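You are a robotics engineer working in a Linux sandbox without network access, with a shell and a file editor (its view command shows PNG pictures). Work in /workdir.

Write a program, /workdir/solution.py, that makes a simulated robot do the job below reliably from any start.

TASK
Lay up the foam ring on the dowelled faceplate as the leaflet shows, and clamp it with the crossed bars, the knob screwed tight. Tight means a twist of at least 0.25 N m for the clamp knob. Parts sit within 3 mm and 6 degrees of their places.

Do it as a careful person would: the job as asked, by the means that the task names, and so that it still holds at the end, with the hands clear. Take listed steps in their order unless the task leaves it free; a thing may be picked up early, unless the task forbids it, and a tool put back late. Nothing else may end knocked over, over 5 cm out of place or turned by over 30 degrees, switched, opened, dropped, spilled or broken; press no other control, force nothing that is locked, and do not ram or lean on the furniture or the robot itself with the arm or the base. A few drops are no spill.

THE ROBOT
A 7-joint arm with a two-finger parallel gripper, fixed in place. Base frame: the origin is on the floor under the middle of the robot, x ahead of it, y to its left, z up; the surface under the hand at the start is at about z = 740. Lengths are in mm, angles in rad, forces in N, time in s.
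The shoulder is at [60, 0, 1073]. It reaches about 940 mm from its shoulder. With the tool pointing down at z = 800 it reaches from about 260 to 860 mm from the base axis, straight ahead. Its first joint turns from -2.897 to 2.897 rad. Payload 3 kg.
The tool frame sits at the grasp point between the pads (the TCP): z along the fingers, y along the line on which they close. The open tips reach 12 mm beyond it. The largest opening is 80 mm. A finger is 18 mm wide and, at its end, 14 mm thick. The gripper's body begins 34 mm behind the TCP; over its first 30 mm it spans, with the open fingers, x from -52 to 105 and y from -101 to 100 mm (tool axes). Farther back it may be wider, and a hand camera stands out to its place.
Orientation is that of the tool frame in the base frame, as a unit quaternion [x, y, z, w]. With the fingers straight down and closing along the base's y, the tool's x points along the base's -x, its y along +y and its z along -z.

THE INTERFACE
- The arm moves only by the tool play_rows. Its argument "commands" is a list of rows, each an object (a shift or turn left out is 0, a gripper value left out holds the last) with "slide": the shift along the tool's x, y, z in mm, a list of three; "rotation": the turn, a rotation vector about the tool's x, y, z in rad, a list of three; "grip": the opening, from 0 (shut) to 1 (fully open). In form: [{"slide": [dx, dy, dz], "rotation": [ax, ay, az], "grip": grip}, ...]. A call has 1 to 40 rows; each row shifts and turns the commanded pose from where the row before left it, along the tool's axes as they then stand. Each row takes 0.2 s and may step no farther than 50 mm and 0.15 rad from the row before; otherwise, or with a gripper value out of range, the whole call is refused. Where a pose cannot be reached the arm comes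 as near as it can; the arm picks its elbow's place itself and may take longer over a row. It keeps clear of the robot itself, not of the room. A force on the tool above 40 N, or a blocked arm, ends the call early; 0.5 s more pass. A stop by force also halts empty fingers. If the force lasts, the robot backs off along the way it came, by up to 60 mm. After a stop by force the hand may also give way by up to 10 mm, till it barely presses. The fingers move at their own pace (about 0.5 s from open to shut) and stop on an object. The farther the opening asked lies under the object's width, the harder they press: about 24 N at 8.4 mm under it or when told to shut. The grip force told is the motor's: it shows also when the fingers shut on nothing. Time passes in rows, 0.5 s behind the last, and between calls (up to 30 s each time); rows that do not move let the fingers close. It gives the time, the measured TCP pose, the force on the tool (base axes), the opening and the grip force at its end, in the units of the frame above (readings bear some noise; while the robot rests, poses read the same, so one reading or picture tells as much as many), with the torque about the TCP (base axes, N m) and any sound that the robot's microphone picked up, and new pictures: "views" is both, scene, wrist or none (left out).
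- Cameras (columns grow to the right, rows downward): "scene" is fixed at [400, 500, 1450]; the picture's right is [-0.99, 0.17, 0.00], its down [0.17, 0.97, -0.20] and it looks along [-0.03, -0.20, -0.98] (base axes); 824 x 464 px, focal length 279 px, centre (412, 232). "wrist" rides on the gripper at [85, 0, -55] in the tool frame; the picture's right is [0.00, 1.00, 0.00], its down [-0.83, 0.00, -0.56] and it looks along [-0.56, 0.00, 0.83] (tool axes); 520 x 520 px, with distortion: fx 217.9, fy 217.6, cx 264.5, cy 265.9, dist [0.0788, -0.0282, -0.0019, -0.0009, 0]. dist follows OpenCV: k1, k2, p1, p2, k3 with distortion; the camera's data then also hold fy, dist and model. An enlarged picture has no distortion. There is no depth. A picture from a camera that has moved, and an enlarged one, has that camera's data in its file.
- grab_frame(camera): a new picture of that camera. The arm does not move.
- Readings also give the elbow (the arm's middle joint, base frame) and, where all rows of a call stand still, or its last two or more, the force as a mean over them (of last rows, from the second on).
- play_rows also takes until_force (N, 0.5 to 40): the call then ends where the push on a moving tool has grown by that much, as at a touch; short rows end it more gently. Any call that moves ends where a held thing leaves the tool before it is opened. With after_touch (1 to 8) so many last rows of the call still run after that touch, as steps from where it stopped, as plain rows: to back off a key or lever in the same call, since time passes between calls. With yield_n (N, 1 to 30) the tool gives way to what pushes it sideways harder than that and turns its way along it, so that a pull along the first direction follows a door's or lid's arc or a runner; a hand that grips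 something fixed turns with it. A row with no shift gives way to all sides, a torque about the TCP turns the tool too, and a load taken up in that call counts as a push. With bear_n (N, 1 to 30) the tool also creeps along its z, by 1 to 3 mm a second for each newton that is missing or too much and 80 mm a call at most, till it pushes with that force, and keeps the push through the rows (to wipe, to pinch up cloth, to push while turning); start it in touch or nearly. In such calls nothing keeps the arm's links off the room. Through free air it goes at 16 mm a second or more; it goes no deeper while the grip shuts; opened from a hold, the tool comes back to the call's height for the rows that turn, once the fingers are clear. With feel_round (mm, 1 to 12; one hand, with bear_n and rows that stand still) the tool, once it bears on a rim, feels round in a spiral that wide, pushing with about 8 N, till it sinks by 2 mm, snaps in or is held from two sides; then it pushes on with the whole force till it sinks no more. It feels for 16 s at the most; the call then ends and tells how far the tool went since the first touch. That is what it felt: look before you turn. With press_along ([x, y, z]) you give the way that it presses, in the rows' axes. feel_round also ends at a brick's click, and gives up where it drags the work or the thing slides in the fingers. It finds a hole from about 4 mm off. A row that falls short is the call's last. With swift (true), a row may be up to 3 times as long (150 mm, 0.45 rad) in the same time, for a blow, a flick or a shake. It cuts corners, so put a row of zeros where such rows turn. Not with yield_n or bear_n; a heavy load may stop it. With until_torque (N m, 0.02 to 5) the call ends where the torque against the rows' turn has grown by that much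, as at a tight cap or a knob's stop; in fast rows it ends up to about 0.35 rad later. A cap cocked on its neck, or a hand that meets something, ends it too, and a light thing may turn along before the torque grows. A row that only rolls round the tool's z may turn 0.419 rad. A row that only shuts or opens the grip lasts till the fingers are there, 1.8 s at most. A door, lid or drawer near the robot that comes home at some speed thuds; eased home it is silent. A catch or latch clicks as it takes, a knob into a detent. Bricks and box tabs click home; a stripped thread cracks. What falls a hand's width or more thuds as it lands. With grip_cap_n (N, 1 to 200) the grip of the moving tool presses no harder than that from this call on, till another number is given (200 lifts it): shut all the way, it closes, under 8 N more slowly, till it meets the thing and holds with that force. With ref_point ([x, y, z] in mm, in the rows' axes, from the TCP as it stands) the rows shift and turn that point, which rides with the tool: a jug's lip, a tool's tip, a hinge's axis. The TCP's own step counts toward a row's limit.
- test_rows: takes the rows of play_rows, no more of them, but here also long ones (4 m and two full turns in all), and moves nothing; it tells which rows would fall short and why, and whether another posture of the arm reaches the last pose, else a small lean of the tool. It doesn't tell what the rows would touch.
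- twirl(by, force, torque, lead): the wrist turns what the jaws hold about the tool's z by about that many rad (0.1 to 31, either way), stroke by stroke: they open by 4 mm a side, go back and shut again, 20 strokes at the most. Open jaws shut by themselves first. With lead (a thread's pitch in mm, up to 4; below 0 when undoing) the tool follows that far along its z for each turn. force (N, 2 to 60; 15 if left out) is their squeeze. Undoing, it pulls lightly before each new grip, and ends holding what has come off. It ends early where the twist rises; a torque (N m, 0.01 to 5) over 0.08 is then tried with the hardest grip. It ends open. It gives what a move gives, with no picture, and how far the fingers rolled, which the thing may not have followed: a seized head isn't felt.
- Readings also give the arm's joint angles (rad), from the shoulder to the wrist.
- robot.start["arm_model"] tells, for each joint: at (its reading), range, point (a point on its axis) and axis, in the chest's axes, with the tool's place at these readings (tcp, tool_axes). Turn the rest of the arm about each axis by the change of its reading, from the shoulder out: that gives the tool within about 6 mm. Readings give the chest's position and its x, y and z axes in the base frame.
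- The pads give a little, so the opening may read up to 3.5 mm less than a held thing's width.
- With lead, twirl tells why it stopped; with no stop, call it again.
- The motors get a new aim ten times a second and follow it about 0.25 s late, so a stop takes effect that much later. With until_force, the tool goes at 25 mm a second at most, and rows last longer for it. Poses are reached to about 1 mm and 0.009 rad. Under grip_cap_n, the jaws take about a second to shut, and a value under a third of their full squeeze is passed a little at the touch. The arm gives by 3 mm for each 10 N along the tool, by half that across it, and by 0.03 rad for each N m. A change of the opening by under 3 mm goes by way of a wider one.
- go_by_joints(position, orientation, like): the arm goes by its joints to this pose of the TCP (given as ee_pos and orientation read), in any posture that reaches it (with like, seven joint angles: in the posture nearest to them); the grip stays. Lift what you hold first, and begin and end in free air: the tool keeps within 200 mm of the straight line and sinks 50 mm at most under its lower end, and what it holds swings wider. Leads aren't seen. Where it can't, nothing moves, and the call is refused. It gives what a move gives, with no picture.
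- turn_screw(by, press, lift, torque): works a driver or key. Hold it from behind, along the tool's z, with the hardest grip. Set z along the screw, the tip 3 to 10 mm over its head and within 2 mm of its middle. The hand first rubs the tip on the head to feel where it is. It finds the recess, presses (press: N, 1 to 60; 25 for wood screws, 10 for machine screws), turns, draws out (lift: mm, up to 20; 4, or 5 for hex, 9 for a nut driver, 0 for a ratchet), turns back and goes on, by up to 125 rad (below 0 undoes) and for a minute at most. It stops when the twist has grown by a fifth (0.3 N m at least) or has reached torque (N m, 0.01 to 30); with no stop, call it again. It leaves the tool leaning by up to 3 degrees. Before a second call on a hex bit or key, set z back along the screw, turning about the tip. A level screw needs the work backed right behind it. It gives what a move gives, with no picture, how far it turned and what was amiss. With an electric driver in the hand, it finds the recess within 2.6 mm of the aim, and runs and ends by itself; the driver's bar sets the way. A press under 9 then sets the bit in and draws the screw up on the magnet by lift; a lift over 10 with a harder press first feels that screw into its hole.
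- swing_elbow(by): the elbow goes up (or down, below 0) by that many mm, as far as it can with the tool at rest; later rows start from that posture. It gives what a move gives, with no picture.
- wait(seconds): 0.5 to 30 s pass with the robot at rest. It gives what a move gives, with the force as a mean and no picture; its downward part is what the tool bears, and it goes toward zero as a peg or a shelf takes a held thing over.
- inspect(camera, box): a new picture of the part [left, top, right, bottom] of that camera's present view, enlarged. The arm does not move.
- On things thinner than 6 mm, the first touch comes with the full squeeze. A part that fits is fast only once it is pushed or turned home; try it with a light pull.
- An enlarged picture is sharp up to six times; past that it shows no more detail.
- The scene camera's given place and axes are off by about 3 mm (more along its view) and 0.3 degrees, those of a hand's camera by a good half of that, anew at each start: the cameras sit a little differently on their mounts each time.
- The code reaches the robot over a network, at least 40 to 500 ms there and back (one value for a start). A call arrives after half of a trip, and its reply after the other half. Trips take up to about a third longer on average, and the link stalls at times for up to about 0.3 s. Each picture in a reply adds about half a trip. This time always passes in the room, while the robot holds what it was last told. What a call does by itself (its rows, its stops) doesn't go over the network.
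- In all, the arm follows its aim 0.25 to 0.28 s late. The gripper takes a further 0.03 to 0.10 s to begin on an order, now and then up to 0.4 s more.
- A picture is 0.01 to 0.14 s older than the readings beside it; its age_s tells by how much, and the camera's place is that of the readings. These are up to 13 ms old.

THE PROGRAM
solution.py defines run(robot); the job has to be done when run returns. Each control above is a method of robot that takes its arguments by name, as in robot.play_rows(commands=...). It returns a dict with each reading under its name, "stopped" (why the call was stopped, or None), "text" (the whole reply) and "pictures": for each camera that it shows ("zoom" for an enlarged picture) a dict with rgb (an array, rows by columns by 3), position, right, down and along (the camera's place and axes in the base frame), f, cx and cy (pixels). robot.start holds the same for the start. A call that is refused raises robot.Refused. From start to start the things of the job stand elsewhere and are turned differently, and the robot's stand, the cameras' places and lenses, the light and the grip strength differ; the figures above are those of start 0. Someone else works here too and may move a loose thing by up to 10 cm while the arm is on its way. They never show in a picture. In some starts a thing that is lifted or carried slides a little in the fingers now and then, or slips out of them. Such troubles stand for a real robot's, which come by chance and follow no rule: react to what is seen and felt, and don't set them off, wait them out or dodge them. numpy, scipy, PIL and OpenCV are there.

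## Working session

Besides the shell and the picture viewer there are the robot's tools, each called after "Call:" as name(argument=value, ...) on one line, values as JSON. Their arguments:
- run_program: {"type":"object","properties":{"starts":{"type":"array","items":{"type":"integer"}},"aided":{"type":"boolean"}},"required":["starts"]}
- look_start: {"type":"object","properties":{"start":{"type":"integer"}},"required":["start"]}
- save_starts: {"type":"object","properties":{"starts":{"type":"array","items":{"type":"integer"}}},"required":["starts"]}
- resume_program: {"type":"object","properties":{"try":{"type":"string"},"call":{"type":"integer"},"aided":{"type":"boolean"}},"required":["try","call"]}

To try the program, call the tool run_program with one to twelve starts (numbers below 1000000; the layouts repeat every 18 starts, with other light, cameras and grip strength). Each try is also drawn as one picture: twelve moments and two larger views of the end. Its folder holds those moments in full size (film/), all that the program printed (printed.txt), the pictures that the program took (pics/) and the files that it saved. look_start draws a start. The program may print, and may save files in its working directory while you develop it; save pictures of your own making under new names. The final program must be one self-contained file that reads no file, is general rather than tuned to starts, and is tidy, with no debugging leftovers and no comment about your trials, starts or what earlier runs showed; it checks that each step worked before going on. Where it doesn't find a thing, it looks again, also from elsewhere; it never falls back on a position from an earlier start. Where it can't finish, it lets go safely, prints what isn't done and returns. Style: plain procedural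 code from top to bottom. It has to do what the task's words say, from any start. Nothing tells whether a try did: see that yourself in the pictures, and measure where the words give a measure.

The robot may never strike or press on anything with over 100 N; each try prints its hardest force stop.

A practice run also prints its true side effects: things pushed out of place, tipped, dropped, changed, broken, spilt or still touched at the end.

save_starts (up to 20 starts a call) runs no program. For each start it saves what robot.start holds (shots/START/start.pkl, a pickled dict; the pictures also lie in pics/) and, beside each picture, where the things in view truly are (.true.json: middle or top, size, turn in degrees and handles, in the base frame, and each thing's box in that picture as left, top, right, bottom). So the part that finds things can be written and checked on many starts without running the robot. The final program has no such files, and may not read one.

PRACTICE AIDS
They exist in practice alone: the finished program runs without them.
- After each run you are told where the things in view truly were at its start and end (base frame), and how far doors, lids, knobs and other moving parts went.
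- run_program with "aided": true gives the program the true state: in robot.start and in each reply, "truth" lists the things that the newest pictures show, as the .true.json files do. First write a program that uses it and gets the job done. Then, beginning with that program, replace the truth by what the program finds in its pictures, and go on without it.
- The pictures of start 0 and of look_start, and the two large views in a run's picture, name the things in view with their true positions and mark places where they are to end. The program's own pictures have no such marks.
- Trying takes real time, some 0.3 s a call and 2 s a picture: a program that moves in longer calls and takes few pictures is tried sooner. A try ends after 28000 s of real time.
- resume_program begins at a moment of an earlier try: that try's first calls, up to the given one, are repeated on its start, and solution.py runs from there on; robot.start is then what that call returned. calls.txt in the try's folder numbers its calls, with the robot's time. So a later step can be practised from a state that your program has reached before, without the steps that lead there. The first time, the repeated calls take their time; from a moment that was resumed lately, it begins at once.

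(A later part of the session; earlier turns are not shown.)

```bash
cd /workdir; cat src/c_vision.py src/d_plate.py
```

```text
# ---------------------------------------------------------------- pictures

def make_view(picture, on_hand):
    """An undistorted picture with its camera, its colour gradients and the mask of what the hand leaves free."""
    placed = pose(picture['position'])
    placed[:3, :3] = Rotation.from_matrix(np.c_[picture['right'], picture['down'], picture['along']]).as_matrix()
    rgb = np.asarray(picture['rgb'], np.float32)
    smooth = cv2.GaussianBlur(np.log(rgb + 20), (0, 0), 0.8)
    view = dict(given=placed, camera=placed @ job['mount'] if on_hand else placed, f=picture['f'],
                centre=np.array([picture['cx'], picture['cy']]) - 0.5, log=np.log(cv2.GaussianBlur(rgb, (0, 0), 0.7) + 3),
                dx=cv2.Sobel(smooth, cv2.CV_32F, 1, 0) / 8, dy=cv2.Sobel(smooth, cv2.CV_32F, 0, 1) / 8,
                free=np.zeros(rgb.shape[:2], np.float32), solids=placed_parts())
    view['noise'] = max(0.003, float(np.median(np.linalg.norm(view['dx'], axis=2))))
    view['free'][2:-2, 2:-2] = 1
    if on_hand:
        view['free'][max(0, int(picture['cy'] + 0.78 * picture['f'])):] = 0
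        for low, high in finger_boxes(job['reading']['opening']):
            pixels = project(view, apply(tool_now(), corners(np.subtract(low, 1), np.add(high, 1))))[0]
            cv2.fillConvexPoly(view['free'], cv2.convexHull(np.round(pixels).astype(np.int32)), 0)
    return view


def take_view(points=None):
    """A picture from the hand's camera, enlarged to these points."""
    box = [0, 0, 520, 520]
    if points is not None:
        seen = (apply(inverse(tool_now()), points) - CAMERA_PLACE) @ CAMERA_AXES.T
        pixels = np.clip(265 + 222 * seen[:, :2] / np.maximum(seen[:, 2:], 10), 0, (520, 455))
        half = np.clip(np.ptp(pixels, axis=0).max() / 2 + 8, 45, 260)
        centre = np.clip((pixels.min(0) + pixels.max(0)) / 2, half, 520 - half)
        box = [int(v) for v in (*(centre - half), *(centre + half))]
    return make_view(job['robot'].inspect(camera='wrist', box=box)['pictures']['zoom'], True)


def surroundings(kind, where, margin):
    points = apply(where, EDGES[kind][::5, :3])
    return np.vstack([points + shift for shift in margin * np.vstack([np.eye(3)[:2], -np.eye(3)[:2]])])


def project(view, points, camera=None):
    camera = view['camera'] if camera is None else camera
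    seen = (points - camera[:3, 3]) @ camera[:3, :3]
    depth = np.maximum(seen[..., 2], 1.0)
    return view['centre'] + view['f'] * seen[..., :2] / depth[..., None], depth


def sample(image, pixels):
    pixels = np.clip(pixels, -9, 9999).astype(np.float32)
    return cv2.remap(image, pixels[..., 0], pixels[..., 1], cv2.INTER_LINEAR)


def on_plane(view, image, grid, z):
    """The image as it lies on the level plane at z, at the grid's points."""
    return sample(image, project(view, np.dstack([grid, np.full(grid.shape[:2], z)]))[0])


def make_grid(centre, half, cell):
    steps = np.arange(-np.ceil(half / cell), np.ceil(half / cell) + 1) * cell
    return np.stack(np.meshgrid(centre[0] + steps, centre[1] + steps), -1)


# ---------------------------------------------------------------- fitting a shape to the edges in a picture

def open_edges(view, kind, where):
    """The shape's edge samples that none of the picture's solids hides."""
    points = apply(where, EDGES[kind][:, :3])
    sight = view['camera'][:3, 3] - points
    rays = points + sight / np.linalg.norm(sight, axis=1)[:, None] * np.arange(3.0, 130, 4)[:, None, None]
    hidden = np.zeros(len(points), bool)
    for other, place in view['solids']:
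        hidden |= (solid_distance(other, place, rays) < 0.5).any(1)
    return EDGES[kind][~hidden]


def match_edges(view, edges, where, span):
    """For each visible sample of the edges: the picture's best edge within span mm, and how far off it lies."""
    if len(edges) < 8:
        return None
    axes = where[:3, :3].T
    points = apply(where, edges[:, :3])
    sight = view['camera'][:3, 3] - points
    sight /= np.linalg.norm(sight, axis=1)[:, None]
    facing = np.maximum((edges[:, 6:9] @ axes * sight).sum(1), (edges[:, 9:12] @ axes * sight).sum(1))
    pixels, depth = project(view, points)
    seen = (facing > 0.1) & (depth > 15) & (sample(view['free'], pixels[None])[0] > 0.9)
    if seen.sum() < 8:
        return None
    pixels, scale = pixels[seen], view['f'] / depth[seen]
    along = project(view, points[seen] + 0.2 * edges[seen, 3:6] @ axes)[0] - pixels
    along /= np.linalg.norm(along, axis=1)[:, None] + 1e-9
    across = np.c_[-along[:, 1], along[:, 0]]
    reach = np.maximum(span * scale, 1.5)
    steps = np.linspace(-1, 1, 2 * int(np.clip(reach.max(), 8, 40)) + 1)
    probes = pixels[:, None] + across[:, None] * (reach[:, None] * steps)[..., None]
    dx, dy = sample(view['dx'], probes), sample(view['dy'], probes)
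    slope = [np.linalg.norm(dx * d[:, :1, None] + dy * d[:, 1:, None], axis=2) for d in (across, along)]
    strength = (slope[0] - 0.7 * slope[1]) * sample(view['free'], probes)
    peaks = (strength[:, 1:-1] >= strength[:, :-2]) & (strength[:, 1:-1] >= strength[:, 2:])
    best = 1 + np.argmax(peaks * np.sqrt(np.maximum(strength[:, 1:-1], 0)) * np.exp(-steps[1:-1] ** 2), axis=1)
    row = np.arange(len(best))
    before, peak, after = (strength[row, best + i] for i in (-1, 0, 1))
    between = np.clip((after - before) / (2 * (2 * peak - before - after) + 1e-9), -0.5, 0.5)
    off = (steps[best] + between * (steps[1] - steps[0])) * reach
    found = peaks[row, best - 1] & (peak > 2.5 * view['noise'])
    return dict(seen=seen, points=edges[seen, :3][found], pixels=(pixels + across * off[:, None])[found],
                across=across[found], spread=np.maximum(0.35 * span * scale, 0.5)[found],
                agrees=found & (np.abs(off) < np.maximum(0.6 * scale, 0.9)))


def edge_misfit(view, match, where, camera=None):
    pixels = project(view, apply(where, match['points']), camera)[0]
    return ((pixels - match['pixels']) * match['across']).sum(1) / match['spread']


def robust_solve(misfit, values, leeway):
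    """A few steps of least squares that ignore outliers; each value is held to zero within its leeway."""
    free = np.flatnonzero(leeway)
    nudges = np.eye(len(values))[free] * leeway * 1e-3
    values = values.copy()
    for _ in range(3):
        errors = misfit(values)
        slopes = np.array([(misfit(values + nudge) - errors) / 1e-3 for nudge in nudges])
        weighted = slopes / (1 + errors ** 2)
        step = np.linalg.solve(weighted @ slopes.T + np.eye(len(free)), weighted @ errors + values[free] / leeway[free])
        values[free] -= step * leeway[free]
    return values


def fit_shape(view, kind, guess, leeway, spans=(5, 3, 2, 1.2, 0.8)):
    """Fits the pose, free by leeway (shifts and turns in the part's axes). Gives it with the share of edges met."""
    pivot, values, where = pose(own_middle(kind)), np.zeros(6), guess
    before, after, edges = guess @ pivot, inverse(pivot), open_edges(view, kind, guess)
    for span in spans:
        match = match_edges(view, edges, where, span)
        if match is None or len(match['points']) < 8:
            return where, 0.0
        values = robust_solve(lambda v: edge_misfit(view, match, before @ pose(v[:3], v[3:]) @ after),
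                              values, np.array(leeway, float))
        where = before @ pose(values[:3], values[3:]) @ after
    return where, edges_met(view, kind, where)


def edges_met(view, kind, where):
    match = match_edges(view, open_edges(view, kind, where), where, 1.0)
    return 0.0 if match is None else match['agrees'].sum() / max(len(match['agrees']), 0.25 * len(EDGES[kind]))


def lying_leeway(kind):
    return (10, 10, 0, 0, 0, 0 if kind in ROUNDS or kind == 'rim' else 0.2)


# ---------------------------------------------------------------- finding things

def grey_of(view, grid):
    """The table's colour: the median of the duller half of what lies at the grid's points."""
    colours = on_plane(view, view['log'], grid, job['table'])[on_plane(view, view['free'], grid, job['table']) > 0.9]
    tint = np.linalg.norm(colours - colours.mean(1, keepdims=True), axis=1)
    return np.median(colours[tint <= np.median(tint)], axis=0)


def colour_map(view, kind, grey):
    """For each pixel, from 0 to 1: how much it looks like this kind of part."""
    colours = view['log'] - grey
    red, blue = colours[..., 0] - colours[..., 1], colours[..., 2] - colours[..., 1]
    saturation = np.hypot(red, blue)
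    if kind == 'knob':
        return np.clip((-0.4 - colours.mean(2)) / 0.25, 0, 1) * np.clip((0.35 - saturation) / 0.1, 0, 1)
    if kind == 'washer':
        return np.clip((0.2 - saturation) / 0.05, 0, 1) * np.clip((colours.mean(2) + 0.7) / 0.2, 0, 1)
    hue, least, most = COLOURS[kind]
    off_hue = np.abs((np.degrees(np.arctan2(blue, red)) - hue + 180) % 360 - 180)
    width = 20 if kind in ('plain', 'prop', 'plate') else 30
    return np.clip(np.minimum((width - off_hue) / 8, np.minimum(saturation / least - 0.8, 1.2 - saturation / most) / 0.25), 0, 1)


def best_places(score, count, least, apart):
    peaks = np.argwhere((score == ndimage.maximum_filter(score, apart)) & (score > least))
    return sorted(map(tuple, peaks), key=lambda index: -score[index])[:count]


def outline_guesses(view, kind, colour, grid, bottom, top):
    """Poses at which the part's outline fits the patches that have its colour both at its top and at its foot."""
    cell = grid[0, 1, 0] - grid[0, 0, 0]
    free = np.minimum(on_plane(view, view['free'], grid, top), on_plane(view, view['free'], grid, bottom + 3))
    filled = np.minimum(on_plane(view, colour, grid, top), on_plane(view, colour, grid, bottom + 3))
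    filled = filled * free + 0.25 * (1 - free)
    patch = make_grid((0, 0), (ROUNDS.get(kind) or (120 if kind == 'plate' else 100)) + 15, cell)
    turns = np.radians(np.arange(0, 360 if kind in SEGMENTS else 180 if kind in BARS else 1, 5))
    scores = []
    for turn in turns:
        own = patch @ flat(0, 0, 0, turn)[:2, :2] + own_middle(kind)[:2]
        distance = outline_distance(kind, own[..., 0], own[..., 1])
        inside, border = distance < -1, (distance > 2) & (distance < 14)
        scores.append(cv2.filter2D(filled, -1, (inside / inside.sum() - border / border.sum()).astype(np.float32)))
    scores = np.array(scores)
    return [flat(*grid[index], top, turns[scores[:, index[0], index[1]].argmax()]) @ pose(-own_middle(kind))
            for index in best_places(scores.max(0), 6, 0.4, int(50 / cell))]


def ring_guesses(view, kind, centre, half, top):
    """Poses at which the picture shows the round part's rim with the hole inside it."""
    grid = make_grid(centre, half, 1.25)
    shade = cv2.GaussianBlur(on_plane(view, view['log'].mean(2), grid, top), (0, 0), 0.7)
    dx, dy = cv2.Sobel(shade, cv2.CV_32F, 1, 0) / 8, cv2.Sobel(shade, cv2.CV_32F, 0, 1) / 8
    score = on_plane(view, view['free'], grid, top)
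    for radius in (ROUNDS[kind], STUD_HOLE):
        total = np.zeros_like(shade)
        for angle in np.arange(24) * np.pi / 12:
            x, y, _ = direction(angle).astype(np.float32)
            slope = np.clip(np.abs(dx * x + dy * y) - 0.7 * np.abs(dy * x - dx * y), 0, 0.03) / 0.03
            total += np.roll(slope, (-round(radius * y / 1.25), -round(radius * x / 1.25)), (0, 1))
        score = score * total / 24
    return [flat(*grid[index], top) for index in best_places(score, 8, 0.12, 15)]


def colour_share(view, kind, colour, where):
    """How much of the visible top face has the part's colour."""
    own = make_grid(own_middle(kind), 100 if kind not in ROUNDS else 20, 4.0).reshape(-1, 2)
    own = own[(outline_distance(kind, *own.T) < -3) & (np.hypot(*own.T) > 8)]
    pixels = project(view, apply(where, np.c_[own, np.zeros(len(own))]))[0][None]
    free = sample(view['free'], pixels)
    return (sample(colour, pixels) * free).sum() / max(free.sum(), 0.6 * len(own))


def find_parts(view, kind, centre, half):
    """The parts of this kind that lie on the table within half of the centre, as (pose, share of edges met)."""
    colour, top = colour_map(view, kind, job['grey']), job['table'] + HEIGHT[kind]
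    if kind == 'washer':
        guesses = ring_guesses(view, kind, centre, half, top)
    else:
        guesses = outline_guesses(view, kind, colour, make_grid(centre, half, 3.0), job['table'], top)
    found = []
    for guess in guesses:
        where, met = fit_shape(view, kind, guess, lying_leeway(kind))
        place = middle(kind, where)
        if (met > 0.6 and colour_share(view, kind, colour, where) > 0.6 and is_open_table(place)
                and all(np.linalg.norm(place - middle(kind, other)) > 20 for other, _ in found)):
            found.append((where, met))
    return found


def is_open_table(place):
    ahead, side, _ = (-99, 0, 0) if job['leaflet'] is None else apply(inverse(job['leaflet']), place)
    beside_plate = np.linalg.norm(place[:2] - job['plate'][:2, 3]) > PLATE_RADIUS + 5
    return beside_plate and (ahead < 0 or abs(side) > 380) and polar(place)[0] < 1000


def find_leaflet(view):
    """Finds the leaflet's foot, a long straight step up to white, and turns the plate's frame to point its x there."""
    own = np.stack(np.meshgrid(np.arange(210.0, 420, 2), np.arange(-300.0, 301, 4)), -1)
    best = 45.0
    for quarter, skew in itertools.product(range(4), np.linspace(-0.08, 0.08, 9)):
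        plate = job['plate'] @ flat(0, 0, 0, quarter * np.pi / 2)
        grid = own @ (plate @ flat(0, 0, 0, skew))[:2, :2].T + plate[:2, 3]
        colours = on_plane(view, view['log'], grid, job['table']) - job['grey']
        free, light = on_plane(view, view['free'], grid, job['table']), colours.mean(2)
        white = (np.ptp(colours, axis=2) < 0.2) & (light > 0.1)
        score = (np.clip((light[:, 5:] - light[:, :-5]) / 0.15, 0, 1) * white[:, 5:] * free[:, 5:] * free[:, :-5]).sum(0)
        if plate[:3, 0] @ direction(polar(plate[:3, 3])[1]) > 0 and score.max() > best:
            best, chosen, foot = score.max(), plate, flat(0, 0, 0, skew) @ flat(own[0, score.argmax() + 2, 0], 0, -PLATE_HEIGHT)
    if best > 45:
        job['plate'], job['leaflet'] = chosen, chosen @ foot
    return best


# ---------------------------------------------------------------- the faceplate and the table

def plate_guesses(view):
    grid = make_grid((300, 0), 800, 6.0)
    near = grid[np.hypot(*(grid - (500, 0)).transpose(2, 0, 1)) < 600][None, ::5]
    colour = colour_map(view, 'plate', grey_of(view, near))
    top = job['table'] + PLATE_HEIGHT
    return [guess for guess in outline_guesses(view, 'plate', colour, grid, top - 8, top)
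            if 300 < polar(guess[:3, 3])[0] < 750]


def view_plate(plate, turn, pitch, distance, aside):
    """Looks at the plate with the wrist turned and pitched so, from that far off and that far aside."""
    tool = tool_down((0, 0, 0), polar(plate[:3, 3])[1] + turn, pitch)
    focus = CAMERA_PLACE + np.array([aside, -0.15 * distance, distance]) @ CAMERA_AXES
    go_to(shifted(tool, plate[:3, 3] + 70 * UP - apply(tool, focus)), opening=80)
    return take_view(surroundings('plate', plate, 20))


def fit_plate(view, guess):
    """Fits the plate by its rim, and then its turn by the dowels' tips."""
    rim = fit_shape(view, 'rim', guess, (30, 30, 10, 0, 0, 0), (20, 10, 5, 2, 1))[0]
    shade = view['log'][..., 1]
    turns = np.radians(np.arange(-45, 45, 0.5))
    tips = np.array([apply(rim @ flat(0, 0, 0, turn), np.c_[DOWELS, np.full(8, DOWEL_HEIGHT)]) for turn in turns])
    light = cv2.GaussianBlur(shade, (0, 0), 4) - cv2.GaussianBlur(shade, (0, 0), 9)
    score = np.minimum(sample(light, project(view, tips)[0]), 0.15).sum(1)
    fits = [fit_shape(view, 'plate', rim @ flat(0, 0, 0, turns[index[0]]), (3, 3, 4, 0.01, 0.01, 0.05), (3, 2, 1.2, 0.8))
            for index in best_places(score, 4, -9, 7)]
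    where = max(fits, key=lambda fit: fit[1])[0]
    return where, edges_met(view, 'tips', where)


def calibrate(views, fits):
    """Solves for the plate's pose and the camera's seat on its mount, from views all round the plate."""
    first = flat(*fits[0][:3, 3], yaw_of(fits[0]))
    values = np.zeros(10)
    for span in (2.0, 1.2, 0.8):
        matches = [match_edges(view, EDGES['plate'], fit, span) for view, fit in zip(views, fits)]

        def misfit(v):
            plate, mount = first @ flat(*v[:4]), pose(v[4:7], v[7:])
            return np.concatenate([edge_misfit(view, match, plate, view['given'] @ mount)
                                   for view, match in zip(views, matches)])

        for _ in range(4):
            values = robust_solve(misfit, values, np.array([20, 20, 20, 0.1, 1.5, 1.5, 2, 0.002, 0.002, 0.002]))
    job['plate'], job['mount'] = first @ flat(*values[:4]), pose(values[4:7], values[7:])
    job['table'] = job['plate'][2, 3] - PLATE_HEIGHT
    for view in views:
        view['camera'] = view['given'] @ job['mount']
    return min(edges_met(view, 'tips', job['plate']) for view in views)


def measure_plate(guess):
    views, fits = [], []
    for stand in PLATE_STANDS:
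        view = view_plate(guess, *stand)
        where, met = fit_plate(view, guess)
        if met > 0.5:
            views.append(view)
            fits.append(where)
            guess = flat(*where[:3, 3], yaw_of(where))
        elif not views:
            return False
    if len(views) < 5 or calibrate(views, fits) < 0.5:
        return False
    ring = arc_edge(job['plate'][:3, 3], PLATE_RADIUS + 25, 200)[None, :, :2]
    job['grey'] = np.median([grey_of(view, ring) for view in views], axis=0)
    return True


def look_over(place, height):
    """A wide picture of the table round this place, from about that height."""
    radius, azimuth = polar(place)
    tool = np.clip(radius - 0.25 * height + 70, 400, 660) * direction(azimuth) + SHOULDER
    go_to(tool_down((*tool[:2], job['table'] + height - 70), azimuth, 0.2), opening=80)
    return take_view()


def locate_plate():
    """Finds the plate in the scene camera's picture, or else by looking round with the hand's camera."""
    for azimuth in (None, 0.0, 0.8, -0.8, None):
        if azimuth is None:
            view = make_view(job['robot'].grab_frame(camera='scene')['pictures']['scene'], False)
        else:
            view = look_over(SHOULDER + 500 * direction(azimuth), 430)
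        if any(measure_plate(guess) for guess in plate_guesses(view)[:2]):
            return True
    return False


def kinds_left():
    return list(dict.fromkeys(STEPS[len(job['placed']):]))


def update_parts(view, centre, half):
    """Brings the list of loose parts up to date with what this picture shows round the centre."""
    for kind in kinds_left():
        known = [part for part in job['parts'] if part['kind'] == kind]
        for where, met in find_parts(view, kind, centre, half):
            place = middle(kind, where)
            same = [part for part in known if np.linalg.norm(middle(kind, part['pose']) - place) < 25]
            part = same[0] if same else dict(kind=kind, failures=0)
            part.update(pose=where, met=met, view=view)
            if not same:
                job['parts'].append(part)
        for part in known:
            points = apply(part['pose'], EDGES[kind][:, :3])
            in_sight = sample(view['free'], project(view, points)[0][None]).mean() > 0.85
            gone = colour_share(view, kind, colour_map(view, kind, job['grey']), part['pose']) < 0.5
            if part['view'] is not view and in_sight and (gone or edges_met(view, kind, part['pose']) < 0.3):
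                forget(part)


def forget(part):
    job['parts'] = [other for other in job['parts'] if other is not part]


def missing_kinds():
    left = STEPS[len(job['placed']):]
    return [kind for kind in kinds_left() if sum(part['kind'] == kind for part in job['parts']) < left.count(kind)]


def survey(enough):
    """Looks over the table, from high up and then from nearer, till enough() holds."""
    places = [(90, 0, 420), (90, 400, 420), (90, -400, 420)]
    places += [(ahead, side, 300) for ahead in (200, -40) for side in (0, 270, -270, 520, -520)]
    for ahead, side, height in places:
        place = apply(job['plate'], (ahead, side, 0))
        view = look_over(place, height)
        if job['leaflet'] is None and side == 0:
            find_leaflet(view)
        update_parts(view, place, 0.95 * height)
        if enough():
            return True
    return False
```

```bash
cd /workdir; cat src/e_plan.py src/debug.py; cat ev.sh resume.py resumev.py vw.py show.py off.py
```

```text
# ---------------------------------------------------------------- planning

def stack_points():
    return np.vstack([apply(where, POINTS[kind]) for kind, where in placed_parts() + [('plate', job['plate'])]])


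def obstacles(part, where):
    """Points on everything else near the part: the plate, what is on it, the leaflet and the loose parts."""
    points = [apply(other['pose'], POINTS[other['kind']]) for other in job['parts'] if other is not part]
    points = np.vstack(points + [stack_points(), apply(job['leaflet'], POINTS['leaflet'])])
    return points[np.linalg.norm(points - middle(part['kind'], where), axis=1) < 260]


def hand_clearance(tool, opening, points):
    own = apply(inverse(tool), points)
    own = own[(np.abs(own - (25, 0, -80)) < (110, 130, 130)).all(1)]
    least = min(apply(tool, corners(*box))[:, 2].min() for box in HAND_BOXES) - job['table'] - 6
    for low, high in HAND_BOXES + finger_boxes(opening):
        outside = np.maximum(np.maximum(low - own, own - high), 0)
        least = min(least, np.sqrt((outside ** 2).sum(1).min(initial=1e4)))
    return least


def grip_width(kind):
    return SEGMENTS[kind][0] - RING_INNER + 0.6 if kind in SEGMENTS else 2 * ROUNDS.get(kind, BAR_HALF_WIDTH)


def grasps(kind):
    """The ways to hold the part, as (awkwardness, the tool's pose in the part's frame)."""
    z = GRASP_HEIGHT[kind]
    if kind in SEGMENTS:
        radius = (SEGMENTS[kind][0] + RING_INNER - 0.6) / 2
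        holds = [(2 * angle ** 2 / 0.3, radius * direction(angle) + z * UP, angle + side * np.pi / 2)
                 for angle in np.linspace(-0.56, 0.56, 9) for side in (-1, 1)]
    elif kind in BARS:
        holds = [(abs(offset - 42) / 20, offset * direction(yaw) + z * UP, yaw)
                 for offset in (37, 42, 49, 56) for yaw in (0, np.pi)]
    else:
        holds = [(0.0, z * UP, yaw) for yaw in np.arange(24) * np.pi / 12]
    pitches = (0.0,) if kind == 'knob' else (0.0, -0.1, 0.1) if kind == 'washer' else PITCHES
    return [(cost + 8 * abs(pitch), tool_down(place, yaw, pitch)) for cost, place, yaw in holds for pitch in pitches]


def free_seats(kind, where):
    """The poses, in the plate's frame, in which this part may be laid; a round one as it is turned now."""
    if kind in SEGMENTS:
        turns = np.arange(4) * np.pi / 2 + (0 if kind == 'cream' else np.pi / 4)
        seats = [flat(0, 0, SEAT[kind], turn) for turn in turns]
        return [seat for seat in seats if not any(np.allclose(seat, taken) for _, taken in job['placed'])]
    if kind in BARS:
        return [flat(0, 0, SEAT[kind], turn + (kind == 'plain') * np.pi / 2) for turn in (0, np.pi)]
    return [flat(0, 0, SEAT[kind], turn) for turn in np.arange(8) * np.pi / 4 + yaw_of(inverse(job['plate']) @ where)]


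def seat_for(kind, where, grasp):
    """The free seat that the arm reaches most easily with this grasp, or None."""
    best, least = None, np.inf
    for seat in free_seats(kind, where):
        tool = job['plate'] @ seat @ grasp
        strain = abs(wrist_turn(tool) - np.mean(YAW_RANGE))
        if strain < least and all(in_reach(at_height(tool, job['plate'][2, 3] + z)) for z in (90, 190)):
            best, least = seat, strain
    return best


def plan_pick(part, where=None):
    """The best grasp of the part that the arm reaches, there and at a seat, with the hand clear: (cost, grasp)."""
    kind, where = part['kind'], part['pose'] if where is None else where
    best, points = (np.inf, None), obstacles(part, where)
    for cost, grasp in sorted(grasps(kind), key=lambda option: option[0]):
        tool = where @ grasp
        if cost >= best[0]:
            break
        spare = 15.0 * part['failures']
        if in_reach(tool, spare) and in_reach(raised(tool, 140), spare) and seat_for(kind, where, grasp) is not None:
            room = hand_clearance(tool, grip_width(kind) + APPROACH_GAP, points)
            cost += 0.3 * max(0.0, 14 - room) + 0.5 * (not in_reach(tool, spare + 15))
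            if room > 3.5 and cost < best[0]:
                best = (cost, grasp)
    return best


def slide_is_free(part, shift):
    """Tells whether the part can slide by this shift, clear of all else and within the stretch of the table in use."""
    kind, points = part['kind'], obstacles(part, shifted(part['pose'], shift / 2))
    rooms = [solid_distance(kind, shifted(part['pose'], share * shift), points).min(initial=99)
             for share in np.linspace(0, 1, 6)]
    end = middle(kind, part['pose']) + shift
    return min(rooms) > min(6.0, rooms[0] - 0.5) and cv2.pointPolygonTest(job['stretch'], tuple(end[:2]), True) > 15


def press_points(kind):
    if kind in SEGMENTS:
        return [(SEGMENTS[kind][0] + RING_INNER) / 2 * direction(angle) for angle in (0, -0.35, 0.35)]
    return [offset * direction(0) for offset in ((-32, 32, -60, 60) if kind in BARS else (0,))]


def plan_press(spots, yaw, shift, points, spare=5.0):
    """A pose in which the shut fingers' tips rest on one of the spots and can go on by this shift, or None."""
    for lean, spot, turn in itertools.product((0.0, 0.2, 0.4, 0.6, -0.42, 0.8), spots, (0, 6, 1, -1, 5, 7, 2, -2, 4, 8, 3, -3)):
        tool = tool_down(spot, yaw + turn * np.pi / 6, lean) @ pose((9 * np.sign(lean), 0, -12))
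        ways = [shifted(tool, share * shift) for share in (0, 0.5, 1)]
        if (all(in_reach(way, spare) and in_reach(raised(way, 140), spare) for way in ways)
                and all(hand_clearance(way, 0.0, points) > 5 for way in ways)):
            return tool
    return None


def plan_slide(part):
    """A shift that brings the part to where it can be picked, with the pose for pressing on it, or None."""
    best, least = None, np.inf
    for distance in (15, 28, 45, 70, 100, 140):
        for angle in np.arange(16) * np.pi / 8:
            shift = distance * direction(angle)
            if distance / 30 < least and slide_is_free(part, shift):
                cost = plan_pick(part, shifted(part['pose'], shift))[0] + distance / 30
                points = obstacles(part, shifted(part['pose'], shift / 2))
                spots = apply(part['pose'], press_points(part['kind']))
                spare = 5 + 15.0 * part['failures']
                tool = plan_press(spots, polar(spots[0])[1], shift, points, spare) if cost < least else None
                if tool is not None:
                    best, least = (shift, tool), cost
    return best




# ---- development hooks
import pickle as _pickle, time as _time, sys as _sys, copy as _copy
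np.set_printoptions(precision=2, suppress=True, linewidth=200)
_views, _log, _calls = [], [], [0]
def _say(*a):
    _log.append('%4d %6.1f ' % (_calls[0], job['reading']['t']) + ' '.join(str(x) for x in a))
def _state():
    s = {k: job[k] for k in job if k not in ('robot', 'reading', 'parts')}
    s['parts'] = [{k: p[k] for k in p if k != 'view'} for p in job['parts']]
    return _copy.deepcopy(s)
_make_view = make_view
def make_view(picture, on_hand):
    view = _make_view(picture, on_hand)
    view['n'] = len(_views)
    _views.append(dict(picture=dict(picture), on_hand=on_hand, reading={k: job['reading'][k] for k in ('t', 'ee_pos', 'orientation', 'opening')},
                       job=_state(), call=_calls[0], fits=[], by=_sys._getframe(2).f_code.co_name))
    _views[-1]['picture']['rgb'] = cv2.imencode('.png', picture['rgb'])[1]
    _say('VIEW', view['n'], _views[-1]['by'])
    return view
_fit_shape = fit_shape
def fit_shape(view, kind, guess, *a, **k):
    where, met = _fit_shape(view, kind, guess, *a, **k)
    by = _sys._getframe(1).f_code.co_name
    if by not in ('find_parts', 'fit_plate', '<listcomp>', '<genexpr>') and not (by == 'fit_held' and len(a[1]) < 5):
        _views[view['n']]['fits'].append((kind, guess, where, met))
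        d = inverse(guess @ pose(own_middle(kind))) @ where @ pose(own_middle(kind))
        _say('  fit', by, kind, 'met %.2f' % met, d[:3, 3], np.degrees(turn_of(d)), 'at', middle(kind, where))
    return where, met
def _wrap(name, show):
    f = globals()[name]
    def g(*a, **k):
        r = f(*a, **k)
        t = show(r, *a, **k)
        if t is not None:
            _say(name, t)
        return r
    globals()[name] = g
def _err(target):
    t = tool_now()
    return 'z %.1f err %s rot %s F %s' % (t[2, 3], t[:3, 3] - target[:3, 3], 1000 * turn_of(t @ inverse(target)), job['reading']['force'])
_wrap('steer', lambda r, target, step=0, point=(0, 0, 0), **k: '%s %s pt %s' % (r, _err(target), apply(tool_now(), point) - apply(target, point)))
_wrap('follow', lambda r, path, *a, **k: None if r else 'SHORT %s | %s' % (_err(path[-1]), str(job['reading']['stopped'] or job['reading']['text'].split(chr(10))[-1])))
_wrap('set_grip', lambda r, o: '%.1f -> %.1f' % (o, r))
_wrap('pick', lambda r, part, grasp: '%s %s lean %.2f turn %.2f r %.0f' % (part['kind'], r is not None, lean_of(grasp), wrist_turn(part['pose'] @ grasp), polar((part['pose'] @ grasp)[:3, 3])[0]))
_wrap('slide', lambda r, part, shift, tool: '%s %s lean %.2f' % (part['kind'], shift, lean_of(tool)))
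_wrap('do_step', lambda r, kind: '%s %s ==========' % (kind, r))
_wrap('update_parts', lambda r, *a: 'missing %s n %d' % (missing_kinds(), len(job['parts'])))
_wrap('calibrate', lambda r, *a: 'met %.2f plate %s yaw %.2f mount %s %s' % (r, job['plate'][:3, 3], np.degrees(yaw_of(job['plate'])), job['mount'][:3, 3], 1000 * turn_of(job['mount'])))
_wrap('lower_onto_pins', lambda r, kind, tool: '%s entry %.1f %s' % (r, tool[2, 3] + entry_height(kind), _err(tool)))
def _held(r, view, kind, held):
    if r is None: return 'NONE'
    _views[view['n']]['held'] = (kind, held, r)
    d = r @ inverse(held)
    if apart(kind, r, held) > 3:
        _views[view['n']]['fits'] = [(kind, None, tool_now() @ r, 0)]
        return 'SLID %s shift %s turn %s met %.2f' % (kind, d[:3, 3], np.degrees(turn_of(d)), edges_met(dict(view, solids=[]), kind, tool_now() @ r))
_wrap('fit_held', _held)
_wrap('is_seated', lambda r, *a: None if r else 'NOT SEATED')
_wrap('settle', lambda r, *a: 'SETTLE %s' % r)
_wrap('put_back', lambda r, *a: 'PUT BACK')
_wrap('look_closely', lambda r, p: None if r else 'GONE ' + p['kind'])
_wrap('plate_in_place', lambda r, p: None if r else 'PLATE GONE')
_states = []
_do_step = do_step
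def do_step(kind):
    _states.append((_calls[0], kind, _state()))
    return _do_step(kind)
_RESUME = None
if _RESUME:
    def look_round():
        _calls[0], _, state = _pickle.loads(_RESUME)
        job.update(state)
        for p in job['parts']: p['view'] = None
class _Robot:
    def __init__(self, robot):
        self._r, self.start, self.Refused = robot, robot.start, robot.Refused
    def __getattr__(self, name):
        def call(**k):
            r = getattr(self._r, name)(**k)
            _calls[0] += 1
            if 'feel_round' in k:
                _say('FEEL', repr(r['text']))
            if name == 'wait':
                _say('WAIT', job['reading']['ee_pos'], r['ee_pos'], job['reading']['joint angles'], r['joint angles'])
            if name == 'twirl':
                _say(name, k, {x: r[x] for x in r if x in ('ee_pos', 'force', 'ft_torque', 'opening', 'stopped', 'heard', 'strokes', 'fingers rolled')}, '')
            elif r.get('heard'):
                _say('HEARD', r['heard'])
            return r
        return call
_run = run
def run(robot):
    t0 = _time.process_time()
    try:
        _run(_Robot(robot))
    finally:
        _pickle.dump(_views, open('views.pkl', 'wb'))
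        _pickle.dump(_states, open('states.pkl', 'wb'))
        open('log.txt', 'w').write('\n'.join(_log) + '\n')
        print('cpu', round(_time.process_time() - t0), 'views', len(_views), 'placed', len(job['placed']))
for d in "$@"; do echo "== $d $(tail -1 /workdir/runs/$d/printed.txt)"; grep -E "SLID|SETTLE|NONE|NOT SEATED|PUT BACK|GONE|SHORT|HEARD|slide |lower_onto_pins False|do_step .* False" /workdir/runs/$d/log.txt | grep -v "knob" | cut -c1-${W:-170} | head -${N:-14}; done
import sys,pickle,os
os.system('sh /workdir/mk.sh')
S=pickle.load(open(f'/workdir/runs/{sys.argv[1]}/states.pkl','rb'))
st=[s for s in S if len(s[2]['placed'])==int(sys.argv[2])][0]
s=open('/workdir/solution.py').read().replace('_RESUME = None','_RESUME = '+repr(pickle.dumps(st)))
open('/workdir/solution.py','w').write(s); print('resume at call',st[0],st[1])
import sys,pickle,os,vw
os.system('sh /workdir/mk.sh')
x=vw.load(sys.argv[1])[int(sys.argv[2])]
st=(x['call'],x['fits'],x['job'])
s=open('/workdir/solution.py').read()
s+='''
def _run(robot):
    _calls[0], fits, state = _pickle.loads(%r)
    job.update(state, robot=robot)
    for p in job['parts']: p['view'] = None
    job['reading'] = robot.start if 'ee_pos' in robot.start else robot.wait(seconds=0.5)
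'''%pickle.dumps(st)+''.join('    '+l+'\n' for l in sys.stdin.read().splitlines())
open('/workdir/solution.py','w').write(s); print('resume at call',st[0])
import pickle,sys,cv2,numpy as np
def load(run):
    v=pickle.load(open(f'/workdir/runs/{run}/views.pkl','rb'))
    for x in v: x['picture']['rgb']=cv2.imdecode(x['picture']['rgb'],1)
    return v
def sheet(ims,out,n=4,size=400):
    ims=[cv2.resize(i,(size,size*i.shape[0]//i.shape[1]),interpolation=cv2.INTER_AREA) for i in ims]
    W=np.zeros((size*((len(ims)+n-1)//n),size*n,3),np.uint8)
    for j,i in enumerate(ims): W[(j//n)*size:(j//n)*size+i.shape[0],(j%n)*size:(j%n+1)*size]=i
    cv2.imwrite(out,W[...,::-1])
if __name__=='__main__':
    v=load(sys.argv[1]); idx=[int(a) for a in sys.argv[4:]] or range(len(v))
    ims=[]
    for i in idx:
        im=v[i]['picture']['rgb'].copy(); cv2.putText(im,str(i),(5,30),0,1,(255,0,0),2); ims.append(im)
    sheet(ims,'/workdir/pics/v.png',int(sys.argv[2]),int(sys.argv[3]))
import sys
from off import *
V=vw.load(sys.argv[1]); ims=[]
for i in map(int,sys.argv[4:]):
    x=V[i]; v=view_of(x); v['solids']=[]
    im=draw(x,v,[(f[0],f[2]) for f in x['fits'] if f[0]!='plate']); cv2.putText(im,str(i),(5,50),0,2,(255,0,0),3); ims.append(im)
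vw.sheet(ims,'/workdir/pics/v.png',int(sys.argv[2]),int(sys.argv[3]))
import vw, numpy as np, lib
from lib import *
np.set_printoptions(precision=2, suppress=True, linewidth=200)
def view_of(x):
    job.update(x['job']); job['reading']=x['reading']
    return make_view(x['picture'],x['on_hand'])
def draw(x,view,fits,scale=2):
    im=cv2.resize(x['picture']['rgb'],None,fx=scale,fy=scale,interpolation=cv2.INTER_CUBIC)
    for kind,where in fits:
        e=open_edges(view,kind,where); m=match_edges(view,e,where,1.0)
        if m is None: continue
        p=project(view,apply(where,e[m['seen'],:3]))[0]
        for q,a in zip(p,m['agrees']): cv2.circle(im,tuple(np.round(((q+0.5)*scale-0.5)*16).astype(int)),20,(0,255,0) if a else (255,0,0),-1,cv2.LINE_AA,4)
    return im
```

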